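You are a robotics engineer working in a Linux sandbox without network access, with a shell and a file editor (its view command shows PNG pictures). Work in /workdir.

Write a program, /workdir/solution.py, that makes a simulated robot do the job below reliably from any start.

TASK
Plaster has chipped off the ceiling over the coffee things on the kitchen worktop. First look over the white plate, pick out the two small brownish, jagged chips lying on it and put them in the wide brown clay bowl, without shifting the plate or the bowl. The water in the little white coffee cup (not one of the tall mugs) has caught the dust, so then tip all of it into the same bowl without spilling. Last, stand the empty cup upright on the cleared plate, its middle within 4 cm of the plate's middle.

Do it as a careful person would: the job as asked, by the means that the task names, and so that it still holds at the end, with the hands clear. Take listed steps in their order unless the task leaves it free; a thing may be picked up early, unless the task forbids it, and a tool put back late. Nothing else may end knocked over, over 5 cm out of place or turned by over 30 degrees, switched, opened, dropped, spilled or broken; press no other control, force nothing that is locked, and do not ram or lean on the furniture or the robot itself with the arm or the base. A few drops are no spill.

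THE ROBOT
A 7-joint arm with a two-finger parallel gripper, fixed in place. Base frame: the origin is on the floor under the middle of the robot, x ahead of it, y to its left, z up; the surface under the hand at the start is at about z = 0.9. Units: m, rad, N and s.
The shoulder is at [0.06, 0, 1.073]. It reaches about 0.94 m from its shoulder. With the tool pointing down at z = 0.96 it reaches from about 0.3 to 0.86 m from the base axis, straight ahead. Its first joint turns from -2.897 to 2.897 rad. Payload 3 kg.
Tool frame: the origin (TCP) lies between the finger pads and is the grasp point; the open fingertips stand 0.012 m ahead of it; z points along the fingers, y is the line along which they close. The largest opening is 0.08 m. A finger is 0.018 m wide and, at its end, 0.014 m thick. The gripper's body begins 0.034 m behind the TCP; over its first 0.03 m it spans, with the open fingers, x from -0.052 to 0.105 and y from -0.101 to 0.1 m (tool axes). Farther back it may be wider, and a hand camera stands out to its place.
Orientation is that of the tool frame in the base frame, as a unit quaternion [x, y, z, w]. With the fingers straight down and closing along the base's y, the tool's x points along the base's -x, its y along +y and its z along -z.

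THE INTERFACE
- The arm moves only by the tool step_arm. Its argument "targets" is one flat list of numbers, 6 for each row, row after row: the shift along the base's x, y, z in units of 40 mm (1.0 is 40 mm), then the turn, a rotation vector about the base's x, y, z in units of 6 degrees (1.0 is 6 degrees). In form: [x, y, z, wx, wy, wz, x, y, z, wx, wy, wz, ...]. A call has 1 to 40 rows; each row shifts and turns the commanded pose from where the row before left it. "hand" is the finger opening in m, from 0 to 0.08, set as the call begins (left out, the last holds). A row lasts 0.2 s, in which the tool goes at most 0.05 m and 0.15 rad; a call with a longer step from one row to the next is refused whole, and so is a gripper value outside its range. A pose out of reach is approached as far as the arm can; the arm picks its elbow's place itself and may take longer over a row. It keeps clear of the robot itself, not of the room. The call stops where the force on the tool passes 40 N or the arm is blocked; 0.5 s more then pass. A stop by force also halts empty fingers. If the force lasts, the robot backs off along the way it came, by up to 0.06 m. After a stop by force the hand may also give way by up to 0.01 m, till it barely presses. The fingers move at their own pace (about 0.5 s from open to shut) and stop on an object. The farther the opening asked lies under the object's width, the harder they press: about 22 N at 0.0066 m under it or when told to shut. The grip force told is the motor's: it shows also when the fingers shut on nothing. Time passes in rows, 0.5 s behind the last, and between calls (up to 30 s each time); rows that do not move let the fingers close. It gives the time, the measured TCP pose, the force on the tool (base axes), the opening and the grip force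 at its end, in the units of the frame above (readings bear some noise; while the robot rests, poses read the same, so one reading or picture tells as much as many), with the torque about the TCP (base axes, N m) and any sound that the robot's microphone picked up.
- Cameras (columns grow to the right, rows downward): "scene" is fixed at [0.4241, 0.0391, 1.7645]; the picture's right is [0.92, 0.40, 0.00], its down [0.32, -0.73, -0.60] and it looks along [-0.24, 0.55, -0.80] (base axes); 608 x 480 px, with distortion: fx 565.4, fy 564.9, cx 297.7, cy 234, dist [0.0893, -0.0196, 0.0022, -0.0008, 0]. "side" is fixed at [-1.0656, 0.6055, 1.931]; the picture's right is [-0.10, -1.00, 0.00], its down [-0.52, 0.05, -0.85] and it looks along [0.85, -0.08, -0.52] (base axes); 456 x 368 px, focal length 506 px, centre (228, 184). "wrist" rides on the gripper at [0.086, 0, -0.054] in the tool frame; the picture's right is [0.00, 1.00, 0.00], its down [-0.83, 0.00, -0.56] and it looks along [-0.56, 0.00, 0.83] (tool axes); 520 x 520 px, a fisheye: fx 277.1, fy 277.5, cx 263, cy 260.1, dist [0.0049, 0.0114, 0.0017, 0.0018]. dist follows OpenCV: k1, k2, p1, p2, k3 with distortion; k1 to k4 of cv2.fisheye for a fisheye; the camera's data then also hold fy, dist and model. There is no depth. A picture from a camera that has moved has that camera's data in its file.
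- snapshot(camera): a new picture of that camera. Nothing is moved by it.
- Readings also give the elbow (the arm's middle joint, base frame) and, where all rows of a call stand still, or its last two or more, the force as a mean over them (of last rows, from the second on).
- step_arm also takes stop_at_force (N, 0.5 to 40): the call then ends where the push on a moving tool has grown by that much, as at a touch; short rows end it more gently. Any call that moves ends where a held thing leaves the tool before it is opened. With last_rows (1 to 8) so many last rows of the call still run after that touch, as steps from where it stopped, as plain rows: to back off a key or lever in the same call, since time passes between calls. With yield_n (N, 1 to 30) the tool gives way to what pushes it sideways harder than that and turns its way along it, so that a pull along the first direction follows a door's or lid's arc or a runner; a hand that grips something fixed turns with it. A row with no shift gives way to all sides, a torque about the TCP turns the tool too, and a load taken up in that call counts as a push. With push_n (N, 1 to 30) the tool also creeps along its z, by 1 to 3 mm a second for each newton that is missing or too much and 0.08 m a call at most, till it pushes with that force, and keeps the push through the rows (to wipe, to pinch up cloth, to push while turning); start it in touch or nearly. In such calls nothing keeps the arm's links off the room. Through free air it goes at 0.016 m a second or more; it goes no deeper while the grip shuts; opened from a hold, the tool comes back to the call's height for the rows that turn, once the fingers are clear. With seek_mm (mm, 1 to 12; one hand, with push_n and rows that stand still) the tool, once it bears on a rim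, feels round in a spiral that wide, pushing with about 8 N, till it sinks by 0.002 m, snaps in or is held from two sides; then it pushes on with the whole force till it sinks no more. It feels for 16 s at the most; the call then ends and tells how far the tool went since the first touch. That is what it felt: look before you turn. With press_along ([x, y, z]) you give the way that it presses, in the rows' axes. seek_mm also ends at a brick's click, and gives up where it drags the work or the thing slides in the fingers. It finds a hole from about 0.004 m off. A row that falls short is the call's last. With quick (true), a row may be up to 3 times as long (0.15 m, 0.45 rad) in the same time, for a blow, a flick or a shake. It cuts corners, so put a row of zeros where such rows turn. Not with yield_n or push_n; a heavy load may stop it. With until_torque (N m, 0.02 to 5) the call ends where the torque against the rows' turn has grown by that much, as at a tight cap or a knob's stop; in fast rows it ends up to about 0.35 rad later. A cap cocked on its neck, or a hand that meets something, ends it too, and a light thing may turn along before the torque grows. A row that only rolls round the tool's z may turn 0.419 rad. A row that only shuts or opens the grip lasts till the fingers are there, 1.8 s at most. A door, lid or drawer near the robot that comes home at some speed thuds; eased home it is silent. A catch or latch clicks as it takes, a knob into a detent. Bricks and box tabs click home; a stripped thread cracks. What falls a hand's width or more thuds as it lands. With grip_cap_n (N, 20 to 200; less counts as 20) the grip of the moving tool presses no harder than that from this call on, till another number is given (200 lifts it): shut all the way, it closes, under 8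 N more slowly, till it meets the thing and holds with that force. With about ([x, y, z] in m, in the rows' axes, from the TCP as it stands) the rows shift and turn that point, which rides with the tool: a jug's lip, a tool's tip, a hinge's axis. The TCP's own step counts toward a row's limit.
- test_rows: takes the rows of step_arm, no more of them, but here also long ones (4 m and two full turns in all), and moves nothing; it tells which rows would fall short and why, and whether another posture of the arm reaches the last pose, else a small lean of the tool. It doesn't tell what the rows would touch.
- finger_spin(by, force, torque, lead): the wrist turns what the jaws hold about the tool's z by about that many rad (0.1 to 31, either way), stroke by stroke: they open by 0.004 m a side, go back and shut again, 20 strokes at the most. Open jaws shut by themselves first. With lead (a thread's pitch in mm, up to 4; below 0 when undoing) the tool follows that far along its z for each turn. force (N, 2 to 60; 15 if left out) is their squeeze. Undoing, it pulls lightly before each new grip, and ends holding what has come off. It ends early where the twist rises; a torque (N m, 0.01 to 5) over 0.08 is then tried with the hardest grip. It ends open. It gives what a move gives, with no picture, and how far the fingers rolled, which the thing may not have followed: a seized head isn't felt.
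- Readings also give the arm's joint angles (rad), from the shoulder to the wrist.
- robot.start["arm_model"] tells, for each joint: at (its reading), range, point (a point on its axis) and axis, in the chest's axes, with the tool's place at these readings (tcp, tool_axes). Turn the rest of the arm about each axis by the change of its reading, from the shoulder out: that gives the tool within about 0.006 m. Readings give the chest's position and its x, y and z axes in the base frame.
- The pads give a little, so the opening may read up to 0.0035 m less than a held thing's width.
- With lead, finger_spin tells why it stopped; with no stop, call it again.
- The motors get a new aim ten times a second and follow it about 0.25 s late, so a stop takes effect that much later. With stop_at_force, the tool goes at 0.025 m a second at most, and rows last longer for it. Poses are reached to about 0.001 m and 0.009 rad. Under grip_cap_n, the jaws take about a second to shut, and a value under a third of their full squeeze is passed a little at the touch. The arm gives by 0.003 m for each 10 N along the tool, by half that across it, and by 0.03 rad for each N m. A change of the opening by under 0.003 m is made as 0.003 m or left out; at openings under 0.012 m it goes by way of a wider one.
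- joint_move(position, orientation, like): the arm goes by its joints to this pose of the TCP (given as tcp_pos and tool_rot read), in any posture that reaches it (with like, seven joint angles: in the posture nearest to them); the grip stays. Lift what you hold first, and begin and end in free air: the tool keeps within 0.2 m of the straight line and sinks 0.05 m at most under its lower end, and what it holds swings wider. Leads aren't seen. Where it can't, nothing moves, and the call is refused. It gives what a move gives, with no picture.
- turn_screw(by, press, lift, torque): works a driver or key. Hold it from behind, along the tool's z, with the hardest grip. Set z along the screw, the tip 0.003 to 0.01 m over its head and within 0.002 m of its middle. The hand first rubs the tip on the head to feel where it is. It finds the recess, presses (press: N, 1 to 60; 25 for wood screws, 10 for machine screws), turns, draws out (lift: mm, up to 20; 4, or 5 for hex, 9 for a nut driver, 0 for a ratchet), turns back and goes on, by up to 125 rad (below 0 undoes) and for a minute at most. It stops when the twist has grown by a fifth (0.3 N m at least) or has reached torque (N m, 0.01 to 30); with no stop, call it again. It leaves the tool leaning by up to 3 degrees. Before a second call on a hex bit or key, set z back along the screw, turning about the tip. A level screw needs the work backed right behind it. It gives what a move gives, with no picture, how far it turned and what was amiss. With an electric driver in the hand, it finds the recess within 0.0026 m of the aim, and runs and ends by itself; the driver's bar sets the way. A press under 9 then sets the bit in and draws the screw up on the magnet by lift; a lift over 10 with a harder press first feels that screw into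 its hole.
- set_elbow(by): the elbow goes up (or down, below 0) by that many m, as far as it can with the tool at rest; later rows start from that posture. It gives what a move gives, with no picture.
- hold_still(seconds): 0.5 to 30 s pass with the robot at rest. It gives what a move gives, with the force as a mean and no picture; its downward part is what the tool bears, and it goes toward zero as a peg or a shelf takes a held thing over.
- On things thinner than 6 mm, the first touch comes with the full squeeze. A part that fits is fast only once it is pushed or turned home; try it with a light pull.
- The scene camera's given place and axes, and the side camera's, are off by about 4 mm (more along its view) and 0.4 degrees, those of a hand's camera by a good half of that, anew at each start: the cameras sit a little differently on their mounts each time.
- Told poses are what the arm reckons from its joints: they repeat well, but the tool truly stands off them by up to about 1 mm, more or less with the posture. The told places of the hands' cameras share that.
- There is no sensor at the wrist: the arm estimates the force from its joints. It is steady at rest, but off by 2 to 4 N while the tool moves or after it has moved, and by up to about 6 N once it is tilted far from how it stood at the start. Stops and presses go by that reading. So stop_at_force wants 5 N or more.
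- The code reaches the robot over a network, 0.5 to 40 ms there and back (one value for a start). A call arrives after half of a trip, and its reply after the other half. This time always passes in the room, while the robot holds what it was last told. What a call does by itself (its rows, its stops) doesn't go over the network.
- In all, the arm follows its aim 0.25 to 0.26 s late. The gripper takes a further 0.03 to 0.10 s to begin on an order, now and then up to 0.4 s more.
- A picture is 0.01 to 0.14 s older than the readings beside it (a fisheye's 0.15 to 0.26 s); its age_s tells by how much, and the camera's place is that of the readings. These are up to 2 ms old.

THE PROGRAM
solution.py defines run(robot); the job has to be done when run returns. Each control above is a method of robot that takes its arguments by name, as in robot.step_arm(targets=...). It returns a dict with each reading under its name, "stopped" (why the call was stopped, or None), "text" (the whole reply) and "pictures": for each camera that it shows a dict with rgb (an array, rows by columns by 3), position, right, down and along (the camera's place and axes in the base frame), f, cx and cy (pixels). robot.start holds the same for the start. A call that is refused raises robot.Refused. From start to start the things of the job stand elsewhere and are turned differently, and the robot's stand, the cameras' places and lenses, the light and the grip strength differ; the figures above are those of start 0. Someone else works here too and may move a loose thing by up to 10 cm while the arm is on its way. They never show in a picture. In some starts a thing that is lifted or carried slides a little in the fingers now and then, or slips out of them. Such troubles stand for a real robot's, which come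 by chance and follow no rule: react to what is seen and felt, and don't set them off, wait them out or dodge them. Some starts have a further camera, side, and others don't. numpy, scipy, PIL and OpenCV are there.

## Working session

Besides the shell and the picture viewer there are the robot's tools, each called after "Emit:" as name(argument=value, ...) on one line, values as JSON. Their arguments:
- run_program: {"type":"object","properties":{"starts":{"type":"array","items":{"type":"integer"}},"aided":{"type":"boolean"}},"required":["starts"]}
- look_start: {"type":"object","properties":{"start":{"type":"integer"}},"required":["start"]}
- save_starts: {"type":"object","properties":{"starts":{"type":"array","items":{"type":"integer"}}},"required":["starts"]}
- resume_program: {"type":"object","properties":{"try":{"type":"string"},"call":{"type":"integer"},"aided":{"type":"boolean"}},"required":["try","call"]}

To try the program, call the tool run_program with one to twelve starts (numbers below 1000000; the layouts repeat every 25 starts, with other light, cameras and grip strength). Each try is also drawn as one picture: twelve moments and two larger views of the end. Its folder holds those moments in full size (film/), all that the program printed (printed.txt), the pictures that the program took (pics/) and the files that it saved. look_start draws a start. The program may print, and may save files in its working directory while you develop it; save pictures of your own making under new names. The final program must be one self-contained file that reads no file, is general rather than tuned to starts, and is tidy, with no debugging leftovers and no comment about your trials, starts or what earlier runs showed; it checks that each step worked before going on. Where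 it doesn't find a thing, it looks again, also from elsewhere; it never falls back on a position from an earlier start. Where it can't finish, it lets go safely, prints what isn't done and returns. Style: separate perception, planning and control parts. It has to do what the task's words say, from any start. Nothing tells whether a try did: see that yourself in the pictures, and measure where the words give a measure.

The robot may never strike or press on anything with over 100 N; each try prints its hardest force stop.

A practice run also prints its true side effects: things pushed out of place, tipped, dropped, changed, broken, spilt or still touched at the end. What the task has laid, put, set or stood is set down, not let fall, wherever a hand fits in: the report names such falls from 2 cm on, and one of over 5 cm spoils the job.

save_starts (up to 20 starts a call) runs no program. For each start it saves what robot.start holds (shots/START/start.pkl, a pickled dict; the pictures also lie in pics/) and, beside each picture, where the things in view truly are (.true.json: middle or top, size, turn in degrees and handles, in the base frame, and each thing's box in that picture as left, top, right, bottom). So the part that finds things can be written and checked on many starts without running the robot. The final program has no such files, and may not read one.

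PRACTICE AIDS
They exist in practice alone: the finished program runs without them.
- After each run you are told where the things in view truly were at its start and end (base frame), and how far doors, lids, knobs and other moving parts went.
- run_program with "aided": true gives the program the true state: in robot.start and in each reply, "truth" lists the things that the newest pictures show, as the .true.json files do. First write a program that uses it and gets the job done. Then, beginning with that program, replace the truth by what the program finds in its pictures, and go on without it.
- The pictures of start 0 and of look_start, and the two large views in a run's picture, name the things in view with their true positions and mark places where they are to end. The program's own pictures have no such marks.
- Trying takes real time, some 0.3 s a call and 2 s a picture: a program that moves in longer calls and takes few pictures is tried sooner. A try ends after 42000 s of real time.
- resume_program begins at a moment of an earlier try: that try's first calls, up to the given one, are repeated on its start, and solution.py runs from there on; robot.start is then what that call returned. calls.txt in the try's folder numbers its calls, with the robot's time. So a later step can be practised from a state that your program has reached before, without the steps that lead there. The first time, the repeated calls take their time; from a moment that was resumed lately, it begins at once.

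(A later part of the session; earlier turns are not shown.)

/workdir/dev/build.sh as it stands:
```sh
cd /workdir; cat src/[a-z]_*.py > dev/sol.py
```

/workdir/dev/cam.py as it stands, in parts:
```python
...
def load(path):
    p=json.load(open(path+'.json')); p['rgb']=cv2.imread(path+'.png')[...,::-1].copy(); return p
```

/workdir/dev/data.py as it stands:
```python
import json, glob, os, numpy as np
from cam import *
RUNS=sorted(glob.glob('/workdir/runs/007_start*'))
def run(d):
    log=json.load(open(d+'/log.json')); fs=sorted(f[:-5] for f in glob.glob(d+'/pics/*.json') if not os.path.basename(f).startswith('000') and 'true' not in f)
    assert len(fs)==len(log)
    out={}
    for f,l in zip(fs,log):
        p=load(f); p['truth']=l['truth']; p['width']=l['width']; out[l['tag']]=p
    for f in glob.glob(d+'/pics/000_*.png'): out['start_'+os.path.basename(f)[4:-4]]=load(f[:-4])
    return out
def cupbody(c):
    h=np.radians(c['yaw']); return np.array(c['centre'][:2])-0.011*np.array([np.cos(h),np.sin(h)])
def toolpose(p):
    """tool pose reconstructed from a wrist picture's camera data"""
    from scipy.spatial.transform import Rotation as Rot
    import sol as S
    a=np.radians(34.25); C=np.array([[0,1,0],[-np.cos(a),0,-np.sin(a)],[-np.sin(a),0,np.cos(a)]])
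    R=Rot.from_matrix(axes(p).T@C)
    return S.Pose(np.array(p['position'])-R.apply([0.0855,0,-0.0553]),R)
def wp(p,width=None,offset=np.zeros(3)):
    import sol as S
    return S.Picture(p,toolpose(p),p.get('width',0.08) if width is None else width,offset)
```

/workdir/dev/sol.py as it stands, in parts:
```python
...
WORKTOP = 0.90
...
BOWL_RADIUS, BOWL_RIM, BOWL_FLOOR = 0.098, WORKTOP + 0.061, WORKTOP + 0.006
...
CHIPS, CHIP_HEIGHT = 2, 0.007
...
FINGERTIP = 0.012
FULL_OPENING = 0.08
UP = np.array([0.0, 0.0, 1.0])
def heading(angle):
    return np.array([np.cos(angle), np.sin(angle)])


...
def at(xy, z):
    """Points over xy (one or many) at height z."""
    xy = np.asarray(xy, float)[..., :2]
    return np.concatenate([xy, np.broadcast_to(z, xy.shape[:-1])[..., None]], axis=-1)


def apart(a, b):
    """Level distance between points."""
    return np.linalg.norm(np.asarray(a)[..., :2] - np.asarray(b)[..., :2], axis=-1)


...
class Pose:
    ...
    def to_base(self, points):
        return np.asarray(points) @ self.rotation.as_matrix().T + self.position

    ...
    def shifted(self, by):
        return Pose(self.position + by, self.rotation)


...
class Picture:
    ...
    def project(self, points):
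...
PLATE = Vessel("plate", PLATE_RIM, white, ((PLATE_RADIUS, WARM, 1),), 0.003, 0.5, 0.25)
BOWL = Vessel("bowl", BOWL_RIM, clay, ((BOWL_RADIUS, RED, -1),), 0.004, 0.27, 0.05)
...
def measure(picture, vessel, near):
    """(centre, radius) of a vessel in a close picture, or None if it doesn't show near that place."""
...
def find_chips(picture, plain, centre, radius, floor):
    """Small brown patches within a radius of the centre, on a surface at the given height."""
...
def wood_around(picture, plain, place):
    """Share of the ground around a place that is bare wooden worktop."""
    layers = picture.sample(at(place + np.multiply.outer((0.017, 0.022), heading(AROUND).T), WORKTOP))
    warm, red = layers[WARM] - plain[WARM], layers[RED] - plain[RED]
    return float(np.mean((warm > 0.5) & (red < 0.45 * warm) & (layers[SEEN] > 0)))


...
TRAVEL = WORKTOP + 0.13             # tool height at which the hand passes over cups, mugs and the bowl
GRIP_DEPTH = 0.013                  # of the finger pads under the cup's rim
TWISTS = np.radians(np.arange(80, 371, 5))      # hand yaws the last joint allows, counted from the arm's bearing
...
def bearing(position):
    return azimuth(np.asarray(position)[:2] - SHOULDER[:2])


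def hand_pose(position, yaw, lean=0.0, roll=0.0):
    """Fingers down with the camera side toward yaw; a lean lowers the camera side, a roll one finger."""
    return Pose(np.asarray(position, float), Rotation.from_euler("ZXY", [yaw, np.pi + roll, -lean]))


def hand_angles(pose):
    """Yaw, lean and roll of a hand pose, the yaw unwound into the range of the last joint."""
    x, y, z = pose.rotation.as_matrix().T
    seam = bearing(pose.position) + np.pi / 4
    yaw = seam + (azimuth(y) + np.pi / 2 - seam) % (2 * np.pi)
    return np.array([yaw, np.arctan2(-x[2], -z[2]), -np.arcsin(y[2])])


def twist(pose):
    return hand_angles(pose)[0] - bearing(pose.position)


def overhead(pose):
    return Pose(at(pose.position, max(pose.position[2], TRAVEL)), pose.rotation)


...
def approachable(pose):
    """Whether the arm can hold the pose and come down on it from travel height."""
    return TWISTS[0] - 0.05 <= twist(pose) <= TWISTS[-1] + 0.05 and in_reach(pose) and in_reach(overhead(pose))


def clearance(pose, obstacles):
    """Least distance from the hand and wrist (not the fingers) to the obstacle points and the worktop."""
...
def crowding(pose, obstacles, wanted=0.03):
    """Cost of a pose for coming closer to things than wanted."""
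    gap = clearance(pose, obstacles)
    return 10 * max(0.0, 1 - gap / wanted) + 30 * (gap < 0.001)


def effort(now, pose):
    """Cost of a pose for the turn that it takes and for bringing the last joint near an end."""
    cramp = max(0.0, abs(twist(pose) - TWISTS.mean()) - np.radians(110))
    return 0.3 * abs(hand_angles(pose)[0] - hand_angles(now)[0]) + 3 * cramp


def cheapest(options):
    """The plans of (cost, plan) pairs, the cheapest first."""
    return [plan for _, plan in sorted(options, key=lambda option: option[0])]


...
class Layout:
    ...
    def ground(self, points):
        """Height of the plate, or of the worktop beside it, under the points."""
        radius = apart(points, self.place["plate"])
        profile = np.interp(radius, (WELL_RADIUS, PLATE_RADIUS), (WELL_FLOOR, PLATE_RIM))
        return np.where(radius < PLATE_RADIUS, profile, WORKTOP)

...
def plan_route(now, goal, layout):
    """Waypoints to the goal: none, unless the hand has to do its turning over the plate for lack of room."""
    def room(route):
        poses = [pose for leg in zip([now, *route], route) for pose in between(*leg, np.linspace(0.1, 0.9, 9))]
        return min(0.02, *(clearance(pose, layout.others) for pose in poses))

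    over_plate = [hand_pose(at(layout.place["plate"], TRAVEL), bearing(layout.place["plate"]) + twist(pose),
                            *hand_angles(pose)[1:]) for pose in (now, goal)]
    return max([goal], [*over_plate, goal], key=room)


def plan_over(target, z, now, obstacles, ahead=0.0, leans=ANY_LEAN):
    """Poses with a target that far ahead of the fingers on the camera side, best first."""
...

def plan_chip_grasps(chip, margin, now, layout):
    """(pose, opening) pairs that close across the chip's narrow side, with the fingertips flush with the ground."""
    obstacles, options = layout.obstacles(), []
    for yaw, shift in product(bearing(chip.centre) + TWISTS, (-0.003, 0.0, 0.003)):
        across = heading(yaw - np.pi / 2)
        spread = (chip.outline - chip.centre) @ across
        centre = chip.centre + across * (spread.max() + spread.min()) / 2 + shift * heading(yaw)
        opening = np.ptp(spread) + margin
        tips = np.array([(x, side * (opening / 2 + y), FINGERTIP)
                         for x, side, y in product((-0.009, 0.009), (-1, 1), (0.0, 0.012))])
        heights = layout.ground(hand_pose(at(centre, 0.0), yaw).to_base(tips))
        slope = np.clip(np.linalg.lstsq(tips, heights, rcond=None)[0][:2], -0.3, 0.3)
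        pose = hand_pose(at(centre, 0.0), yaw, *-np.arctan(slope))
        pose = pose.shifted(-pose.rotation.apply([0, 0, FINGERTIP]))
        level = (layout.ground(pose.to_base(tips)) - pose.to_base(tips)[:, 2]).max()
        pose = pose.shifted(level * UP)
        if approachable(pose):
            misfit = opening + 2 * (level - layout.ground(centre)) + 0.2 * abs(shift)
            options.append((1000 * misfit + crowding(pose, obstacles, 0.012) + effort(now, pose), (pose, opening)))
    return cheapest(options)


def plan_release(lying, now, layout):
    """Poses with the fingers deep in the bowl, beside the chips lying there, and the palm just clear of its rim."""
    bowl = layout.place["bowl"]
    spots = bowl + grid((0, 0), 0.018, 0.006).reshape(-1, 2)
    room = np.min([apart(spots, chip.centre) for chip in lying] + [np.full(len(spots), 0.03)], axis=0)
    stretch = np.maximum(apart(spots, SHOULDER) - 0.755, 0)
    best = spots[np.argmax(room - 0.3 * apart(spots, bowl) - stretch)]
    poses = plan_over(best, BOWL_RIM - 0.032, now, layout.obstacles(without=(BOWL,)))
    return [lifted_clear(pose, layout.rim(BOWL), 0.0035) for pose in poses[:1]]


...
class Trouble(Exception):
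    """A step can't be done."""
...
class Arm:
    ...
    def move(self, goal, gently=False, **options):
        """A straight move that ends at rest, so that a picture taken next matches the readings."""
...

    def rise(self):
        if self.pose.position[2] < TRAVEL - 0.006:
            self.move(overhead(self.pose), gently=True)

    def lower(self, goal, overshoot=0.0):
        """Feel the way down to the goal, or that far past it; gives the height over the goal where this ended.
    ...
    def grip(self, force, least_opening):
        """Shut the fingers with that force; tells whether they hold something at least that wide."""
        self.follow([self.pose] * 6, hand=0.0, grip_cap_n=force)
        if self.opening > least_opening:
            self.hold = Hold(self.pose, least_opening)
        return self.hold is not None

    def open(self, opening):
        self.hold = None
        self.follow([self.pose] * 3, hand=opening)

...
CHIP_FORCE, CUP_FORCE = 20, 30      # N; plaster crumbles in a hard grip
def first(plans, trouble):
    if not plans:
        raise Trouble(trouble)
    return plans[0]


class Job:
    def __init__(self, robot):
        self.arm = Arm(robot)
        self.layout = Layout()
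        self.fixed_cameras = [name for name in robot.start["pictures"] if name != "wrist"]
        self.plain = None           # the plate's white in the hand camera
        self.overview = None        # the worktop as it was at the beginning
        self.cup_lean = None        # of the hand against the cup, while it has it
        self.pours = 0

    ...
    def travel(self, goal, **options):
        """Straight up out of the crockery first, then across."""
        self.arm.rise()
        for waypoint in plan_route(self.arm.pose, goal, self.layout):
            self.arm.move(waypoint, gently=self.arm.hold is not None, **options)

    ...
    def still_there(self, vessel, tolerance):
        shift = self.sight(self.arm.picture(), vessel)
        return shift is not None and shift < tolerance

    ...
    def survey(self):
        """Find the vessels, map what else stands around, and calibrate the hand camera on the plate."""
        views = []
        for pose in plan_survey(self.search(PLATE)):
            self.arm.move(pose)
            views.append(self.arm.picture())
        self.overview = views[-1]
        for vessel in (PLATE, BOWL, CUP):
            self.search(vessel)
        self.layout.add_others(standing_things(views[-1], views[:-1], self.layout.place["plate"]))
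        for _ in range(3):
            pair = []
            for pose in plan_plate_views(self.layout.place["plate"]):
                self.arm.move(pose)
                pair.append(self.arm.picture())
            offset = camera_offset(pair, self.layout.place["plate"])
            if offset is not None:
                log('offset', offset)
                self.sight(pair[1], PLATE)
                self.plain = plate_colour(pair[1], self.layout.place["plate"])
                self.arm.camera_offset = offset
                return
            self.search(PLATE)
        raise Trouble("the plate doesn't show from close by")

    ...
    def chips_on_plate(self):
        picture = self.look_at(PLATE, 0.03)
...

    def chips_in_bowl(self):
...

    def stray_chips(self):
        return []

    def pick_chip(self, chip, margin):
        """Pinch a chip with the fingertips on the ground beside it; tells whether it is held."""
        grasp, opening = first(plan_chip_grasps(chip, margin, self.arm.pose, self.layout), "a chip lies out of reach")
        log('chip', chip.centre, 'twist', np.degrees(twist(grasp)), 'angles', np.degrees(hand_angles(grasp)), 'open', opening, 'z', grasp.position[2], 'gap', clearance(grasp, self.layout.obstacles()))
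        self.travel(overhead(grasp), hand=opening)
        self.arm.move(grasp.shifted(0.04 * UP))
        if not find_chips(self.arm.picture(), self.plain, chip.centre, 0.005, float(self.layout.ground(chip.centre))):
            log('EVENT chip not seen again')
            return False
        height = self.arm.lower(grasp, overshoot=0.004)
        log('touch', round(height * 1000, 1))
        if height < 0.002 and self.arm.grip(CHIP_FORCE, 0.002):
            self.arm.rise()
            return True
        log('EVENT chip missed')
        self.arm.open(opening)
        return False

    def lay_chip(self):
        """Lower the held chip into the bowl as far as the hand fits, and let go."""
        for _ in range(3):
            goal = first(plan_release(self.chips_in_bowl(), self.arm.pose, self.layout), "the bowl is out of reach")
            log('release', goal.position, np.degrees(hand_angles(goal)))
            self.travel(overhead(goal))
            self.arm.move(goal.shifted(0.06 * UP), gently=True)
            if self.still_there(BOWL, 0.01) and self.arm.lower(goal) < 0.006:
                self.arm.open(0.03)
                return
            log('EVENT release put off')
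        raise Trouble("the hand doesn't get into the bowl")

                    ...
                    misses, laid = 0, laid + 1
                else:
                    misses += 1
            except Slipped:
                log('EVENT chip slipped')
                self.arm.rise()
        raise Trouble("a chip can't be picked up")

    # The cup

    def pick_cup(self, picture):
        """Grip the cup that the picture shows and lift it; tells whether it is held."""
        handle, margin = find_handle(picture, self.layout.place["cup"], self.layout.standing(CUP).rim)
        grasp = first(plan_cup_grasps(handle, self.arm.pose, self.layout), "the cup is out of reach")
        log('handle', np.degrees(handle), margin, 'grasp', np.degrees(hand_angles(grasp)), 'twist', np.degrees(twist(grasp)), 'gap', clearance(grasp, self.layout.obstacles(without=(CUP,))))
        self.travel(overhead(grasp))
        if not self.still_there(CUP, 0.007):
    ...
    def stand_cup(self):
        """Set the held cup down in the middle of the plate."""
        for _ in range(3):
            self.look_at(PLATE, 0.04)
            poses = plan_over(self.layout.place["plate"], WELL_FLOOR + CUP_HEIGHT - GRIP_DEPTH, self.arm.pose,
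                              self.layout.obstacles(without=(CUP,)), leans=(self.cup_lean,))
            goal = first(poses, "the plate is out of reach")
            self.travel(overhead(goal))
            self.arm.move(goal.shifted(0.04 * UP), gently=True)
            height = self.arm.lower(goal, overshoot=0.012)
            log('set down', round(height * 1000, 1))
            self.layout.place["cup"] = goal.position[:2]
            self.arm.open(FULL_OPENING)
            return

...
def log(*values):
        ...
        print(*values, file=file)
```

```bash
cd /workdir; python3 - <<'E'
p='src/c_planning.py'; s=open(p).read()
s=s.replace("GRIP_DEPTH = 0.013 ","CARRY = BOWL_RIM + 0.03             # and at which the fingers take a chip over the bowl's rim\nGRIP_DEPTH = 0.013 ")
s=s.replace('''def overhead(pose):
    return Pose(at(pose.position, max(pose.position[2], TRAVEL)), pose.rotation)''','''def overhead(pose, z=TRAVEL):
    return Pose(at(pose.position, max(pose.position[2], z)), pose.rotation)''')
s=s.replace('''    over_plate = [hand_pose(at(layout.place["plate"], TRAVEL), bearing(layout.place["plate"]) + twist(pose),
                            *hand_angles(pose)[1:]) for pose in (now, goal)]
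''','''    middle = at(layout.place["plate"], goal.position[2])
    over_plate = [hand_pose(middle, bearing(middle) + twist(pose), *hand_angles(pose)[1:]) for pose in (now, goal)]
''')
s=s.replace('''def plan_chip_grasps(''','''def plan_sweep(layout):
    """Viewpoints that show the worktop all round the plate and the bowl."""
    plate, bowl = layout.place["plate"], layout.place["bowl"]
    views = [hand_pose(at(place, TRAVEL), bearing(place) + np.radians(turn))
             for place in ((plate + bowl) / 2, plate, bowl - 0.04 * heading(bearing(bowl))) for turn in (100, 190, 280)]
    return [pose for pose in views if approachable(pose) and clearance(pose, layout.others) > 0.02]


def plan_chip_grasps(''')
old=s[s.index("def plan_chip_grasps("):s.index("def plan_release(")]
new='''def plan_chip_grasps(chip, margin, now, layout):
    """(pose, opening) pairs that close across the chip's narrow side, with the fingertips flush with the ground.

    Where the palm needs room, the hand leans away with the edge of its fingertips on the ground.
    """
    obstacles, options = layout.obstacles(), []
    placings = ((0.0, 0.0), (-0.003, 0.0), (0.003, 0.0), (0.004, -0.2), (0.005, -0.38))
    for yaw, (shift, lean) in product(bearing(chip.centre) + TWISTS, placings):
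        across = heading(yaw - np.pi / 2)
        spread = (chip.outline - chip.centre) @ across
        centre = chip.centre + across * (spread.max() + spread.min()) / 2 + shift * heading(yaw)
        opening = np.ptp(spread) + margin
        tips = np.array([(x, side * (opening / 2 + y), FINGERTIP)
                         for x, side, y in product((-0.009, 0.009), (-1, 1), (0.0, 0.012))])
        heights = layout.ground(hand_pose(at(centre, 0.0), yaw).to_base(tips))
        slope = np.clip(np.linalg.lstsq(tips, heights, rcond=None)[0][:2], -0.3, 0.3)
        pose = hand_pose(at(centre, 0.0), yaw, lean - slope[0], -slope[1])
        pose = pose.shifted(-pose.rotation.apply([0, 0, FINGERTIP]))
        level = (layout.ground(pose.to_base(tips)) - pose.to_base(tips)[:, 2]).max()
        pose = pose.shifted(level * UP)
        if approachable(pose) and clearance(pose, obstacles) > 0.001:
            misfit = opening + 2 * (level - layout.ground(chip.centre)) + 0.2 * abs(shift)
            options.append((1000 * misfit + crowding(pose, obstacles, 0.012) + effort(now, pose), (pose, opening)))
    return cheapest(options)


'''
s=s.replace(old,new); open(p,'w').write(s)

p='src/d_control.py'; s=open(p).read()
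s=s.replace('''    def rise(self):
        if self.pose.position[2] < TRAVEL - 0.006:
            self.move(overhead(self.pose), gently=True)''','''    def rise(self, z=TRAVEL):
        if self.pose.position[2] < z - 0.006:
            self.move(overhead(self.pose, z), gently=True)''')
open(p,'w').write(s)

p='src/e_job.py'; s=open(p).read()
s=s.replace('''        self.arm.rise()
        for waypoint in plan_route(self.arm.pose, goal, self.layout):
            self.arm.move(waypoint, gently=self.arm.hold is not None, **options)''','''        self.arm.rise(goal.position[2])
        for waypoint in plan_route(self.arm.pose, goal, self.layout):
            self.arm.move(waypoint, gently=self.has_cup, **options)''')
s=s.replace("        self.overview = None        # the worktop as it was at the beginning\n","").replace("        self.overview = views[-1]\n","")
s=s.replace('''    def stray_chips(self):
        return []
''','''    def chips_on_worktop(self, centre, radius, least_wood):
        picture = self.arm.picture()
        return [chip for chip in find_chips(picture, self.plain, centre, radius, WORKTOP)
                if wood_around(picture, self.plain, chip.centre) > least_wood
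                and apart(self.layout.others, chip.centre).min(initial=1.0) > 0.03]

    def stray_chips(self):
        """A chip that has come to lie on the worktop; it has to show again from right above."""
        for view in plan_sweep(self.layout):
            self.travel(view, hand=FULL_OPENING)
            for chip in self.chips_on_worktop(view.position, 0.22, 0.55):
                for pose in plan_over(chip.centre, TRAVEL, self.arm.pose, self.layout.others, 0.04)[:1]:
                    self.travel(pose)
                    chips = self.chips_on_worktop(chip.centre, 0.01, 0.4)
                    log('EVENT stray', chip.centre, [c.centre for c in chips])
                    if chips:
                        return chips
        return []
''')
s=s.replace('''        if height < 0.002 and self.arm.grip(CHIP_FORCE, 0.002):
            self.arm.rise()
            return True''','''        if height < 0.002 and self.arm.grip(CHIP_FORCE, 0.002):
            self.arm.rise(CARRY)
            return True''')
old=s[s.index("    def lay_chip("):s.index("    # The cup")]
new='''    def lay_chip(self, lying):
        """Lower the held chip into the bowl as far as the hand fits, and let go."""
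        for _ in range(4):
            goal = first(plan_release(lying, self.arm.pose, self.layout), "the bowl is out of reach")
            log('release', goal.position, np.degrees(hand_angles(goal)))
            self.travel(overhead(goal, CARRY))
            if self.still_there(BOWL, 0.01) and self.arm.lower(goal) < 0.006:
                self.arm.open(0.03)
                return
            log('EVENT release put off')
            lying = self.chips_in_bowl()
        raise Trouble("the hand doesn't get into the bowl")

    def clear_plate(self):
        """Move chips until the plate is bare and the bowl has them all."""
        misses = laid = 0
        for _ in range(14):
            lying, chips = self.chips_in_bowl(), self.chips_on_plate()
            log('in bowl', len(lying), 'on plate', [c.centre for c in chips])
            if not chips and len(lying) < CHIPS:
                chips = self.stray_chips()
            if not chips:
                # Two chips that touch show as one.
                if len(lying) >= CHIPS or lying and laid >= CHIPS:
                    return
                raise Trouble("a chip is nowhere to be seen")
            try:
                if self.pick_chip(chips[misses // 2 % len(chips)], 0.012 + 0.003 * (misses % 3)):
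                    self.lay_chip(lying)
                    misses, laid = 0, laid + 1
                else:
                    misses += 1
            except Slipped:
                log('EVENT chip slipped', self.arm.pose.position)
        raise Trouble("a chip can't be picked up")

'''
s=s.replace(old,new)
s=s.replace('''            height = self.arm.lower(goal, overshoot=0.012)
''','''            log('low plate', measure(self.arm.picture(), PLATE, self.layout.place['plate']), goal.position)
            height = self.arm.lower(goal, overshoot=0.012)
''')
open(p,'w').write(s)
E
sh dev/build.sh; cp dev/sol.py solution.py
cat > dev/sum.py <<'E'
import sys,glob,re
for d in sorted(glob.glob('/workdir/runs/%s_start*'%sys.argv[1])):
    L=open(d+'/log.txt').read().replace('np.float64','').replace('array','').splitlines(); o=[]
    for l in L:
        if l.startswith('EVENT'): o.append('**'+l[6:70]+'**')
        elif l.startswith('touch'): o.append('t'+l[6:])
        elif l.startswith('set down'): o.append('sd'+l[9:])
        elif l.startswith('water'): w=l.split(); o.append('w%.2f/%.3f'%(float(w[1]),float(w[-1])))
        elif l.startswith('pour twist'): w=l.split(); o.append('p%d#%s,%.3f'%(float(w[2]),w[3],float(w[-1])))
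        elif l.startswith('handle'): w=l.split(); o.append('h%.2f,tw%d,g%.3f'%(float(w[2]),float(w[-3]),float(w[-1])))
        elif l.startswith('low') and 'None' in l: o.append('!'+l[:9])
        elif 'passed its limit' in l or 'blocked' in l: o.append('FORCE')
    print(d.split('start')[1],' '.join(o))
E
```

```text
(no output)
```

Emit:
run_program(starts=[300,316,324,305])

```text
start 300: the program ran to its end; ended at 176 s after 90 calls; force stops 0; side effects: none; picture: runs/017_start300/film.png
truly, at the start (base frame, m): plaster flake middle [0.179, 0.511, 0.91], turned 0.0 degrees; clay bowl middle [0.481, 0.532, 0.931], turned 97.0 degrees; plaster flake middle [0.24, 0.55, 0.91], turned 1.0 degrees; coffee cup middle [0.254, 0.681, 0.926], turned 84.0 degrees; side plate middle [0.21, 0.53, 0.908], turned 0.0 degrees
truly, at the end (base frame, m): clay bowl middle [0.481, 0.532, 0.931], turned 97.0 degrees; coffee cup middle [0.205, 0.523, 0.934], turned -121.0 degrees; side plate middle [0.21, 0.53, 0.908], turned 0.0 degrees; crock lid middle [0.455, 0.83, 1.086], turned 0.0 degrees; storage crock middle [0.455, 0.83, 0.985], turned 0.0 degrees; mug middle [0.346, 0.808, 0.947], turned 10.0 degrees; jug lid middle [0.63, 0.86, 1.043], turned 0.0 degrees; oven timer dial middle [0.456, 0.28, 0.785], turned to -0.0 degrees (shut 0.0, open 270.0); patterned jug middle [0.615, 0.855, 0.962], turned -160.0 degrees; mug middle [0.275, 0.899, 0.947], turned -20.0 degrees
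truly, parts that move: oven timer dial turns from 0 (shut) to 270 (open) degrees: -0 at the start, -0 to -0 on the way, -0 at the end

start 316: the program ran to its end; ended at 174 s after 89 calls; force stops 0; side effects: none; picture: runs/017_start316/film.png
truly, at the start (base frame, m): plaster flake middle [0.179, 0.561, 0.91], turned 0.0 degrees; clay bowl middle [0.454, 0.657, 0.931], turned 167.0 degrees; plaster flake middle [0.24, 0.6, 0.91], turned 1.0 degrees; coffee cup middle [0.048, 0.573, 0.926], turned 17.0 degrees; side plate middle [0.21, 0.58, 0.908], turned 0.0 degrees
truly, at the end (base frame, m): clay bowl middle [0.454, 0.657, 0.931], turned 167.0 degrees; coffee cup middle [0.202, 0.579, 0.934], turned -173.0 degrees; side plate middle [0.21, 0.58, 0.908], turned 0.0 degrees; crock lid middle [0.455, 0.88, 1.086], turned 0.0 degrees; storage crock middle [0.455, 0.88, 0.985], turned 0.0 degrees; mug middle [0.346, 0.858, 0.947], turned 10.0 degrees; jug lid middle [0.63, 0.91, 1.043], turned 0.0 degrees; patterned jug middle [0.615, 0.905, 0.962], turned -160.0 degrees; mug middle [0.275, 0.949, 0.947], turned -20.0 degrees; oven timer dial middle [0.456, 0.33, 0.785], turned to -0.0 degrees (shut 0.0, open 270.0); mug middle [0.175, 0.931, 0.947], turned 80.0 degrees
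truly, parts that move: oven timer dial turns from 0 (shut) to 270 (open) degrees: -0 at the start, -0 to -0 on the way, -0 at the end

start 324: the program ran to its end; ended at 181 s after 89 calls; force stops 0; side effects: none; picture: runs/017_start324/film.png
truly, at the start (base frame, m): plaster flake middle [0.559, 0.234, 0.91], turned -45.0 degrees; clay bowl middle [0.829, 0.078, 0.931], turned 107.0 degrees; plaster flake middle [0.629, 0.219, 0.91], turned -44.0 degrees; coffee cup middle [0.413, 0.263, 0.926], turned 151.0 degrees; side plate middle [0.594, 0.226, 0.908], turned -45.0 degrees
truly, at the end (base frame, m): plaster flake middle [0.811, 0.065, 0.908], turned -52.0 degrees; clay bowl middle [0.829, 0.078, 0.931], turned 107.0 degrees; plaster flake middle [0.817, 0.076, 0.908], turned -3.0 degrees; coffee cup middle [0.589, 0.234, 0.934], turned 134.0 degrees; side plate middle [0.595, 0.226, 0.908], turned -45.0 degrees; crock lid middle [0.979, 0.265, 1.086], turned -45.0 degrees; storage crock middle [0.979, 0.265, 0.985], turned -45.0 degrees; mug middle [0.887, 0.326, 0.947], turned -35.0 degrees; jug lid middle [1.124, 0.163, 1.043], turned -45.0 degrees; patterned jug middle [1.11, 0.169, 0.962], turned 155.0 degrees; mug middle [0.901, 0.441, 0.947], turned -65.0 degrees; mug middle [0.817, 0.499, 0.947], turned 35.0 degrees
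truly, parts that move: oven timer dial turns from 0 (shut) to 270 (open) degrees: -0 at the start, -0 to -0 on the way, -0 at the end

start 305: the program ran to its end; ended at 178 s after 88 calls; force stops 0; side effects: none; picture: runs/017_start305/film.png
truly, at the start (base frame, m): plaster flake middle [0.229, 0.511, 0.91], turned 0.0 degrees; clay bowl middle [0.554, 0.584, 0.931], turned -11.0 degrees; plaster flake middle [0.29, 0.55, 0.91], turned 1.0 degrees; coffee cup middle [0.181, 0.69, 0.926], turned 34.0 degrees; side plate middle [0.26, 0.53, 0.908], turned 0.0 degrees
truly, at the end (base frame, m): clay bowl middle [0.554, 0.584, 0.931], turned -11.0 degrees; coffee cup middle [0.251, 0.531, 0.934], turned -168.0 degrees; side plate middle [0.261, 0.532, 0.908], turned 0.0 degrees; crock lid middle [0.505, 0.83, 1.086], turned 0.0 degrees; storage crock middle [0.505, 0.83, 0.985], turned 0.0 degrees; jug lid middle [0.68, 0.86, 1.043], turned 0.0 degrees; mug middle [0.396, 0.808, 0.947], turned 10.0 degrees; patterned jug middle [0.665, 0.855, 0.962], turned -160.0 degrees; oven timer dial middle [0.506, 0.28, 0.785], turned to -0.0 degrees (shut 0.0, open 270.0); mug middle [0.325, 0.899, 0.947], turned -20.0 degrees
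truly, parts that move: programme dial turns from 0 (shut) to 300 (open) degrees: 0 at the start, 0 to 0 on the way, 0 at the end; spin speed dial turns from 0 (shut) to 120 (open) degrees: 60 at the start, 60 to 60 on the way, 60 at the end; oven timer dial turns from 0 (shut) to 270 (open) degrees: -0 at the start, -0 to -0 on the way, -0 at the end
```

```bash
cd /workdir; python3 dev/sum.py 017
```

```text
300 t0.7 t0.7 w0.17/0.148 h0.29,tw320,g0.018 p91#0,0.012 sd0.2 w0.00/0.001
305 t0.8 t0.7 w0.08/0.176 h0.37,tw305,g0.036 p81#0,0.011 sd0.1 w0.00/0.002
316 t1.2 t0.9 w0.09/0.171 h0.36,tw290,g0.036 p81#0,0.011 sd-0.1 w0.02/0.002
324 t0.7 t0.4 w0.04/0.176 h0.18,tw120,g0.036 p81#0,0.011 sd0.5 w0.00/0.002
```

View /workdir/runs/017_start316/film.png

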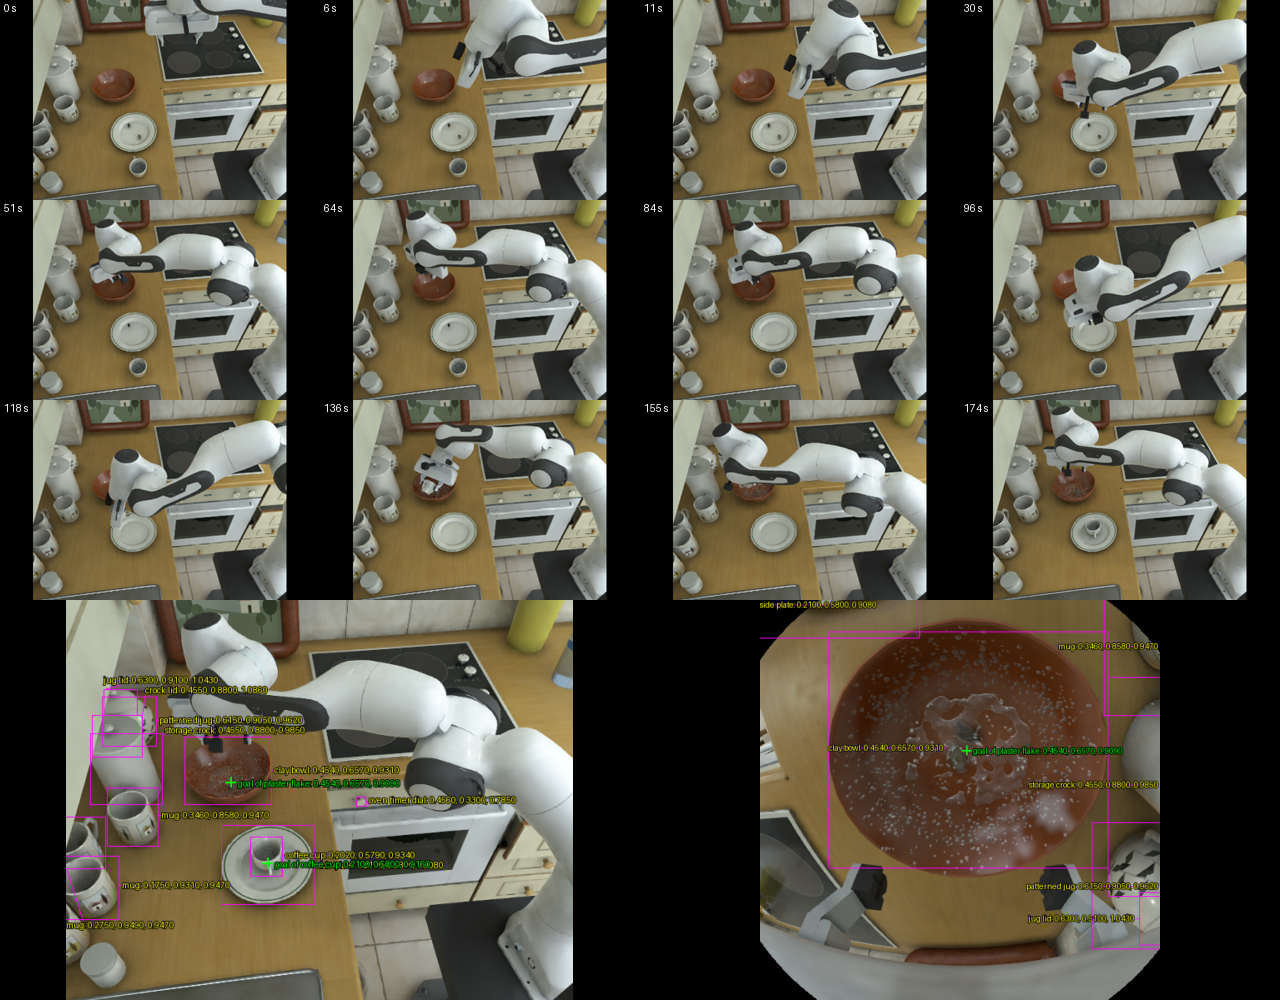

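```bash
cd /workdir/dev; cat > cups.py <<'E'
import sol as S, glob, sys, re
from cam import *
from data import wp
S.log=lambda *a:None
def looks(d):
    """pictures of the cup as empty_cup saw it: (picture data, cup place, rim, full?)"""
    L=open(d+'/log.txt').read().splitlines(); fs=sorted(glob.glob(d+'/pics/*wrist.json')); out=[]
    ps=[load(f[:-5]) for f in fs]; tp=np.array([wp(p).tool.position for p in ps])
    off=np.array(re.findall(r'-?\d+\.\d*',[l for l in L if l.startswith('offset')][0]),float)
    for i,l in enumerate(L):
        if l.startswith('water'):
            c=np.array(re.findall(r'-?\d+\.\d*',L[i-1].split('[')[1].split(']')[0]),float)
            t=np.array(re.findall(r'-?\d+\.\d*',L[i-2].split('[')[1].split(']')[0]),float)
            k=np.linalg.norm(tp-t,axis=1).argmin(); onp=float(l.split()[-1])<0.05
            out.append((ps[k],off,c,0.96 if onp else 0.952,not onp))
    return out,ps
if __name__=='__main__':
    cols=[]
    for d in sorted(glob.glob('../runs/%s_start*'%sys.argv[1])):
        o,ps=looks(d); col=[]
        for p,off,c,rim,full in (o[0],o[-1]):
            u,v=wp(p,0.08,off).project(S.at(c,rim)).astype(int)
            col.append(cv2.resize(p['rgb'][v-85:v+85,u-85:u+85],(300,300),interpolation=cv2.INTER_CUBIC))
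        col.append(cv2.resize(ps[-1]['rgb'][20:440,50:470],(300,300),interpolation=cv2.INTER_AREA))
        cols.append(np.vstack(col))
    cv2.imwrite('../v/a.png',np.hstack(cols)[...,::-1])
E
python3 cups.py 017
```

```text
(no output)
```

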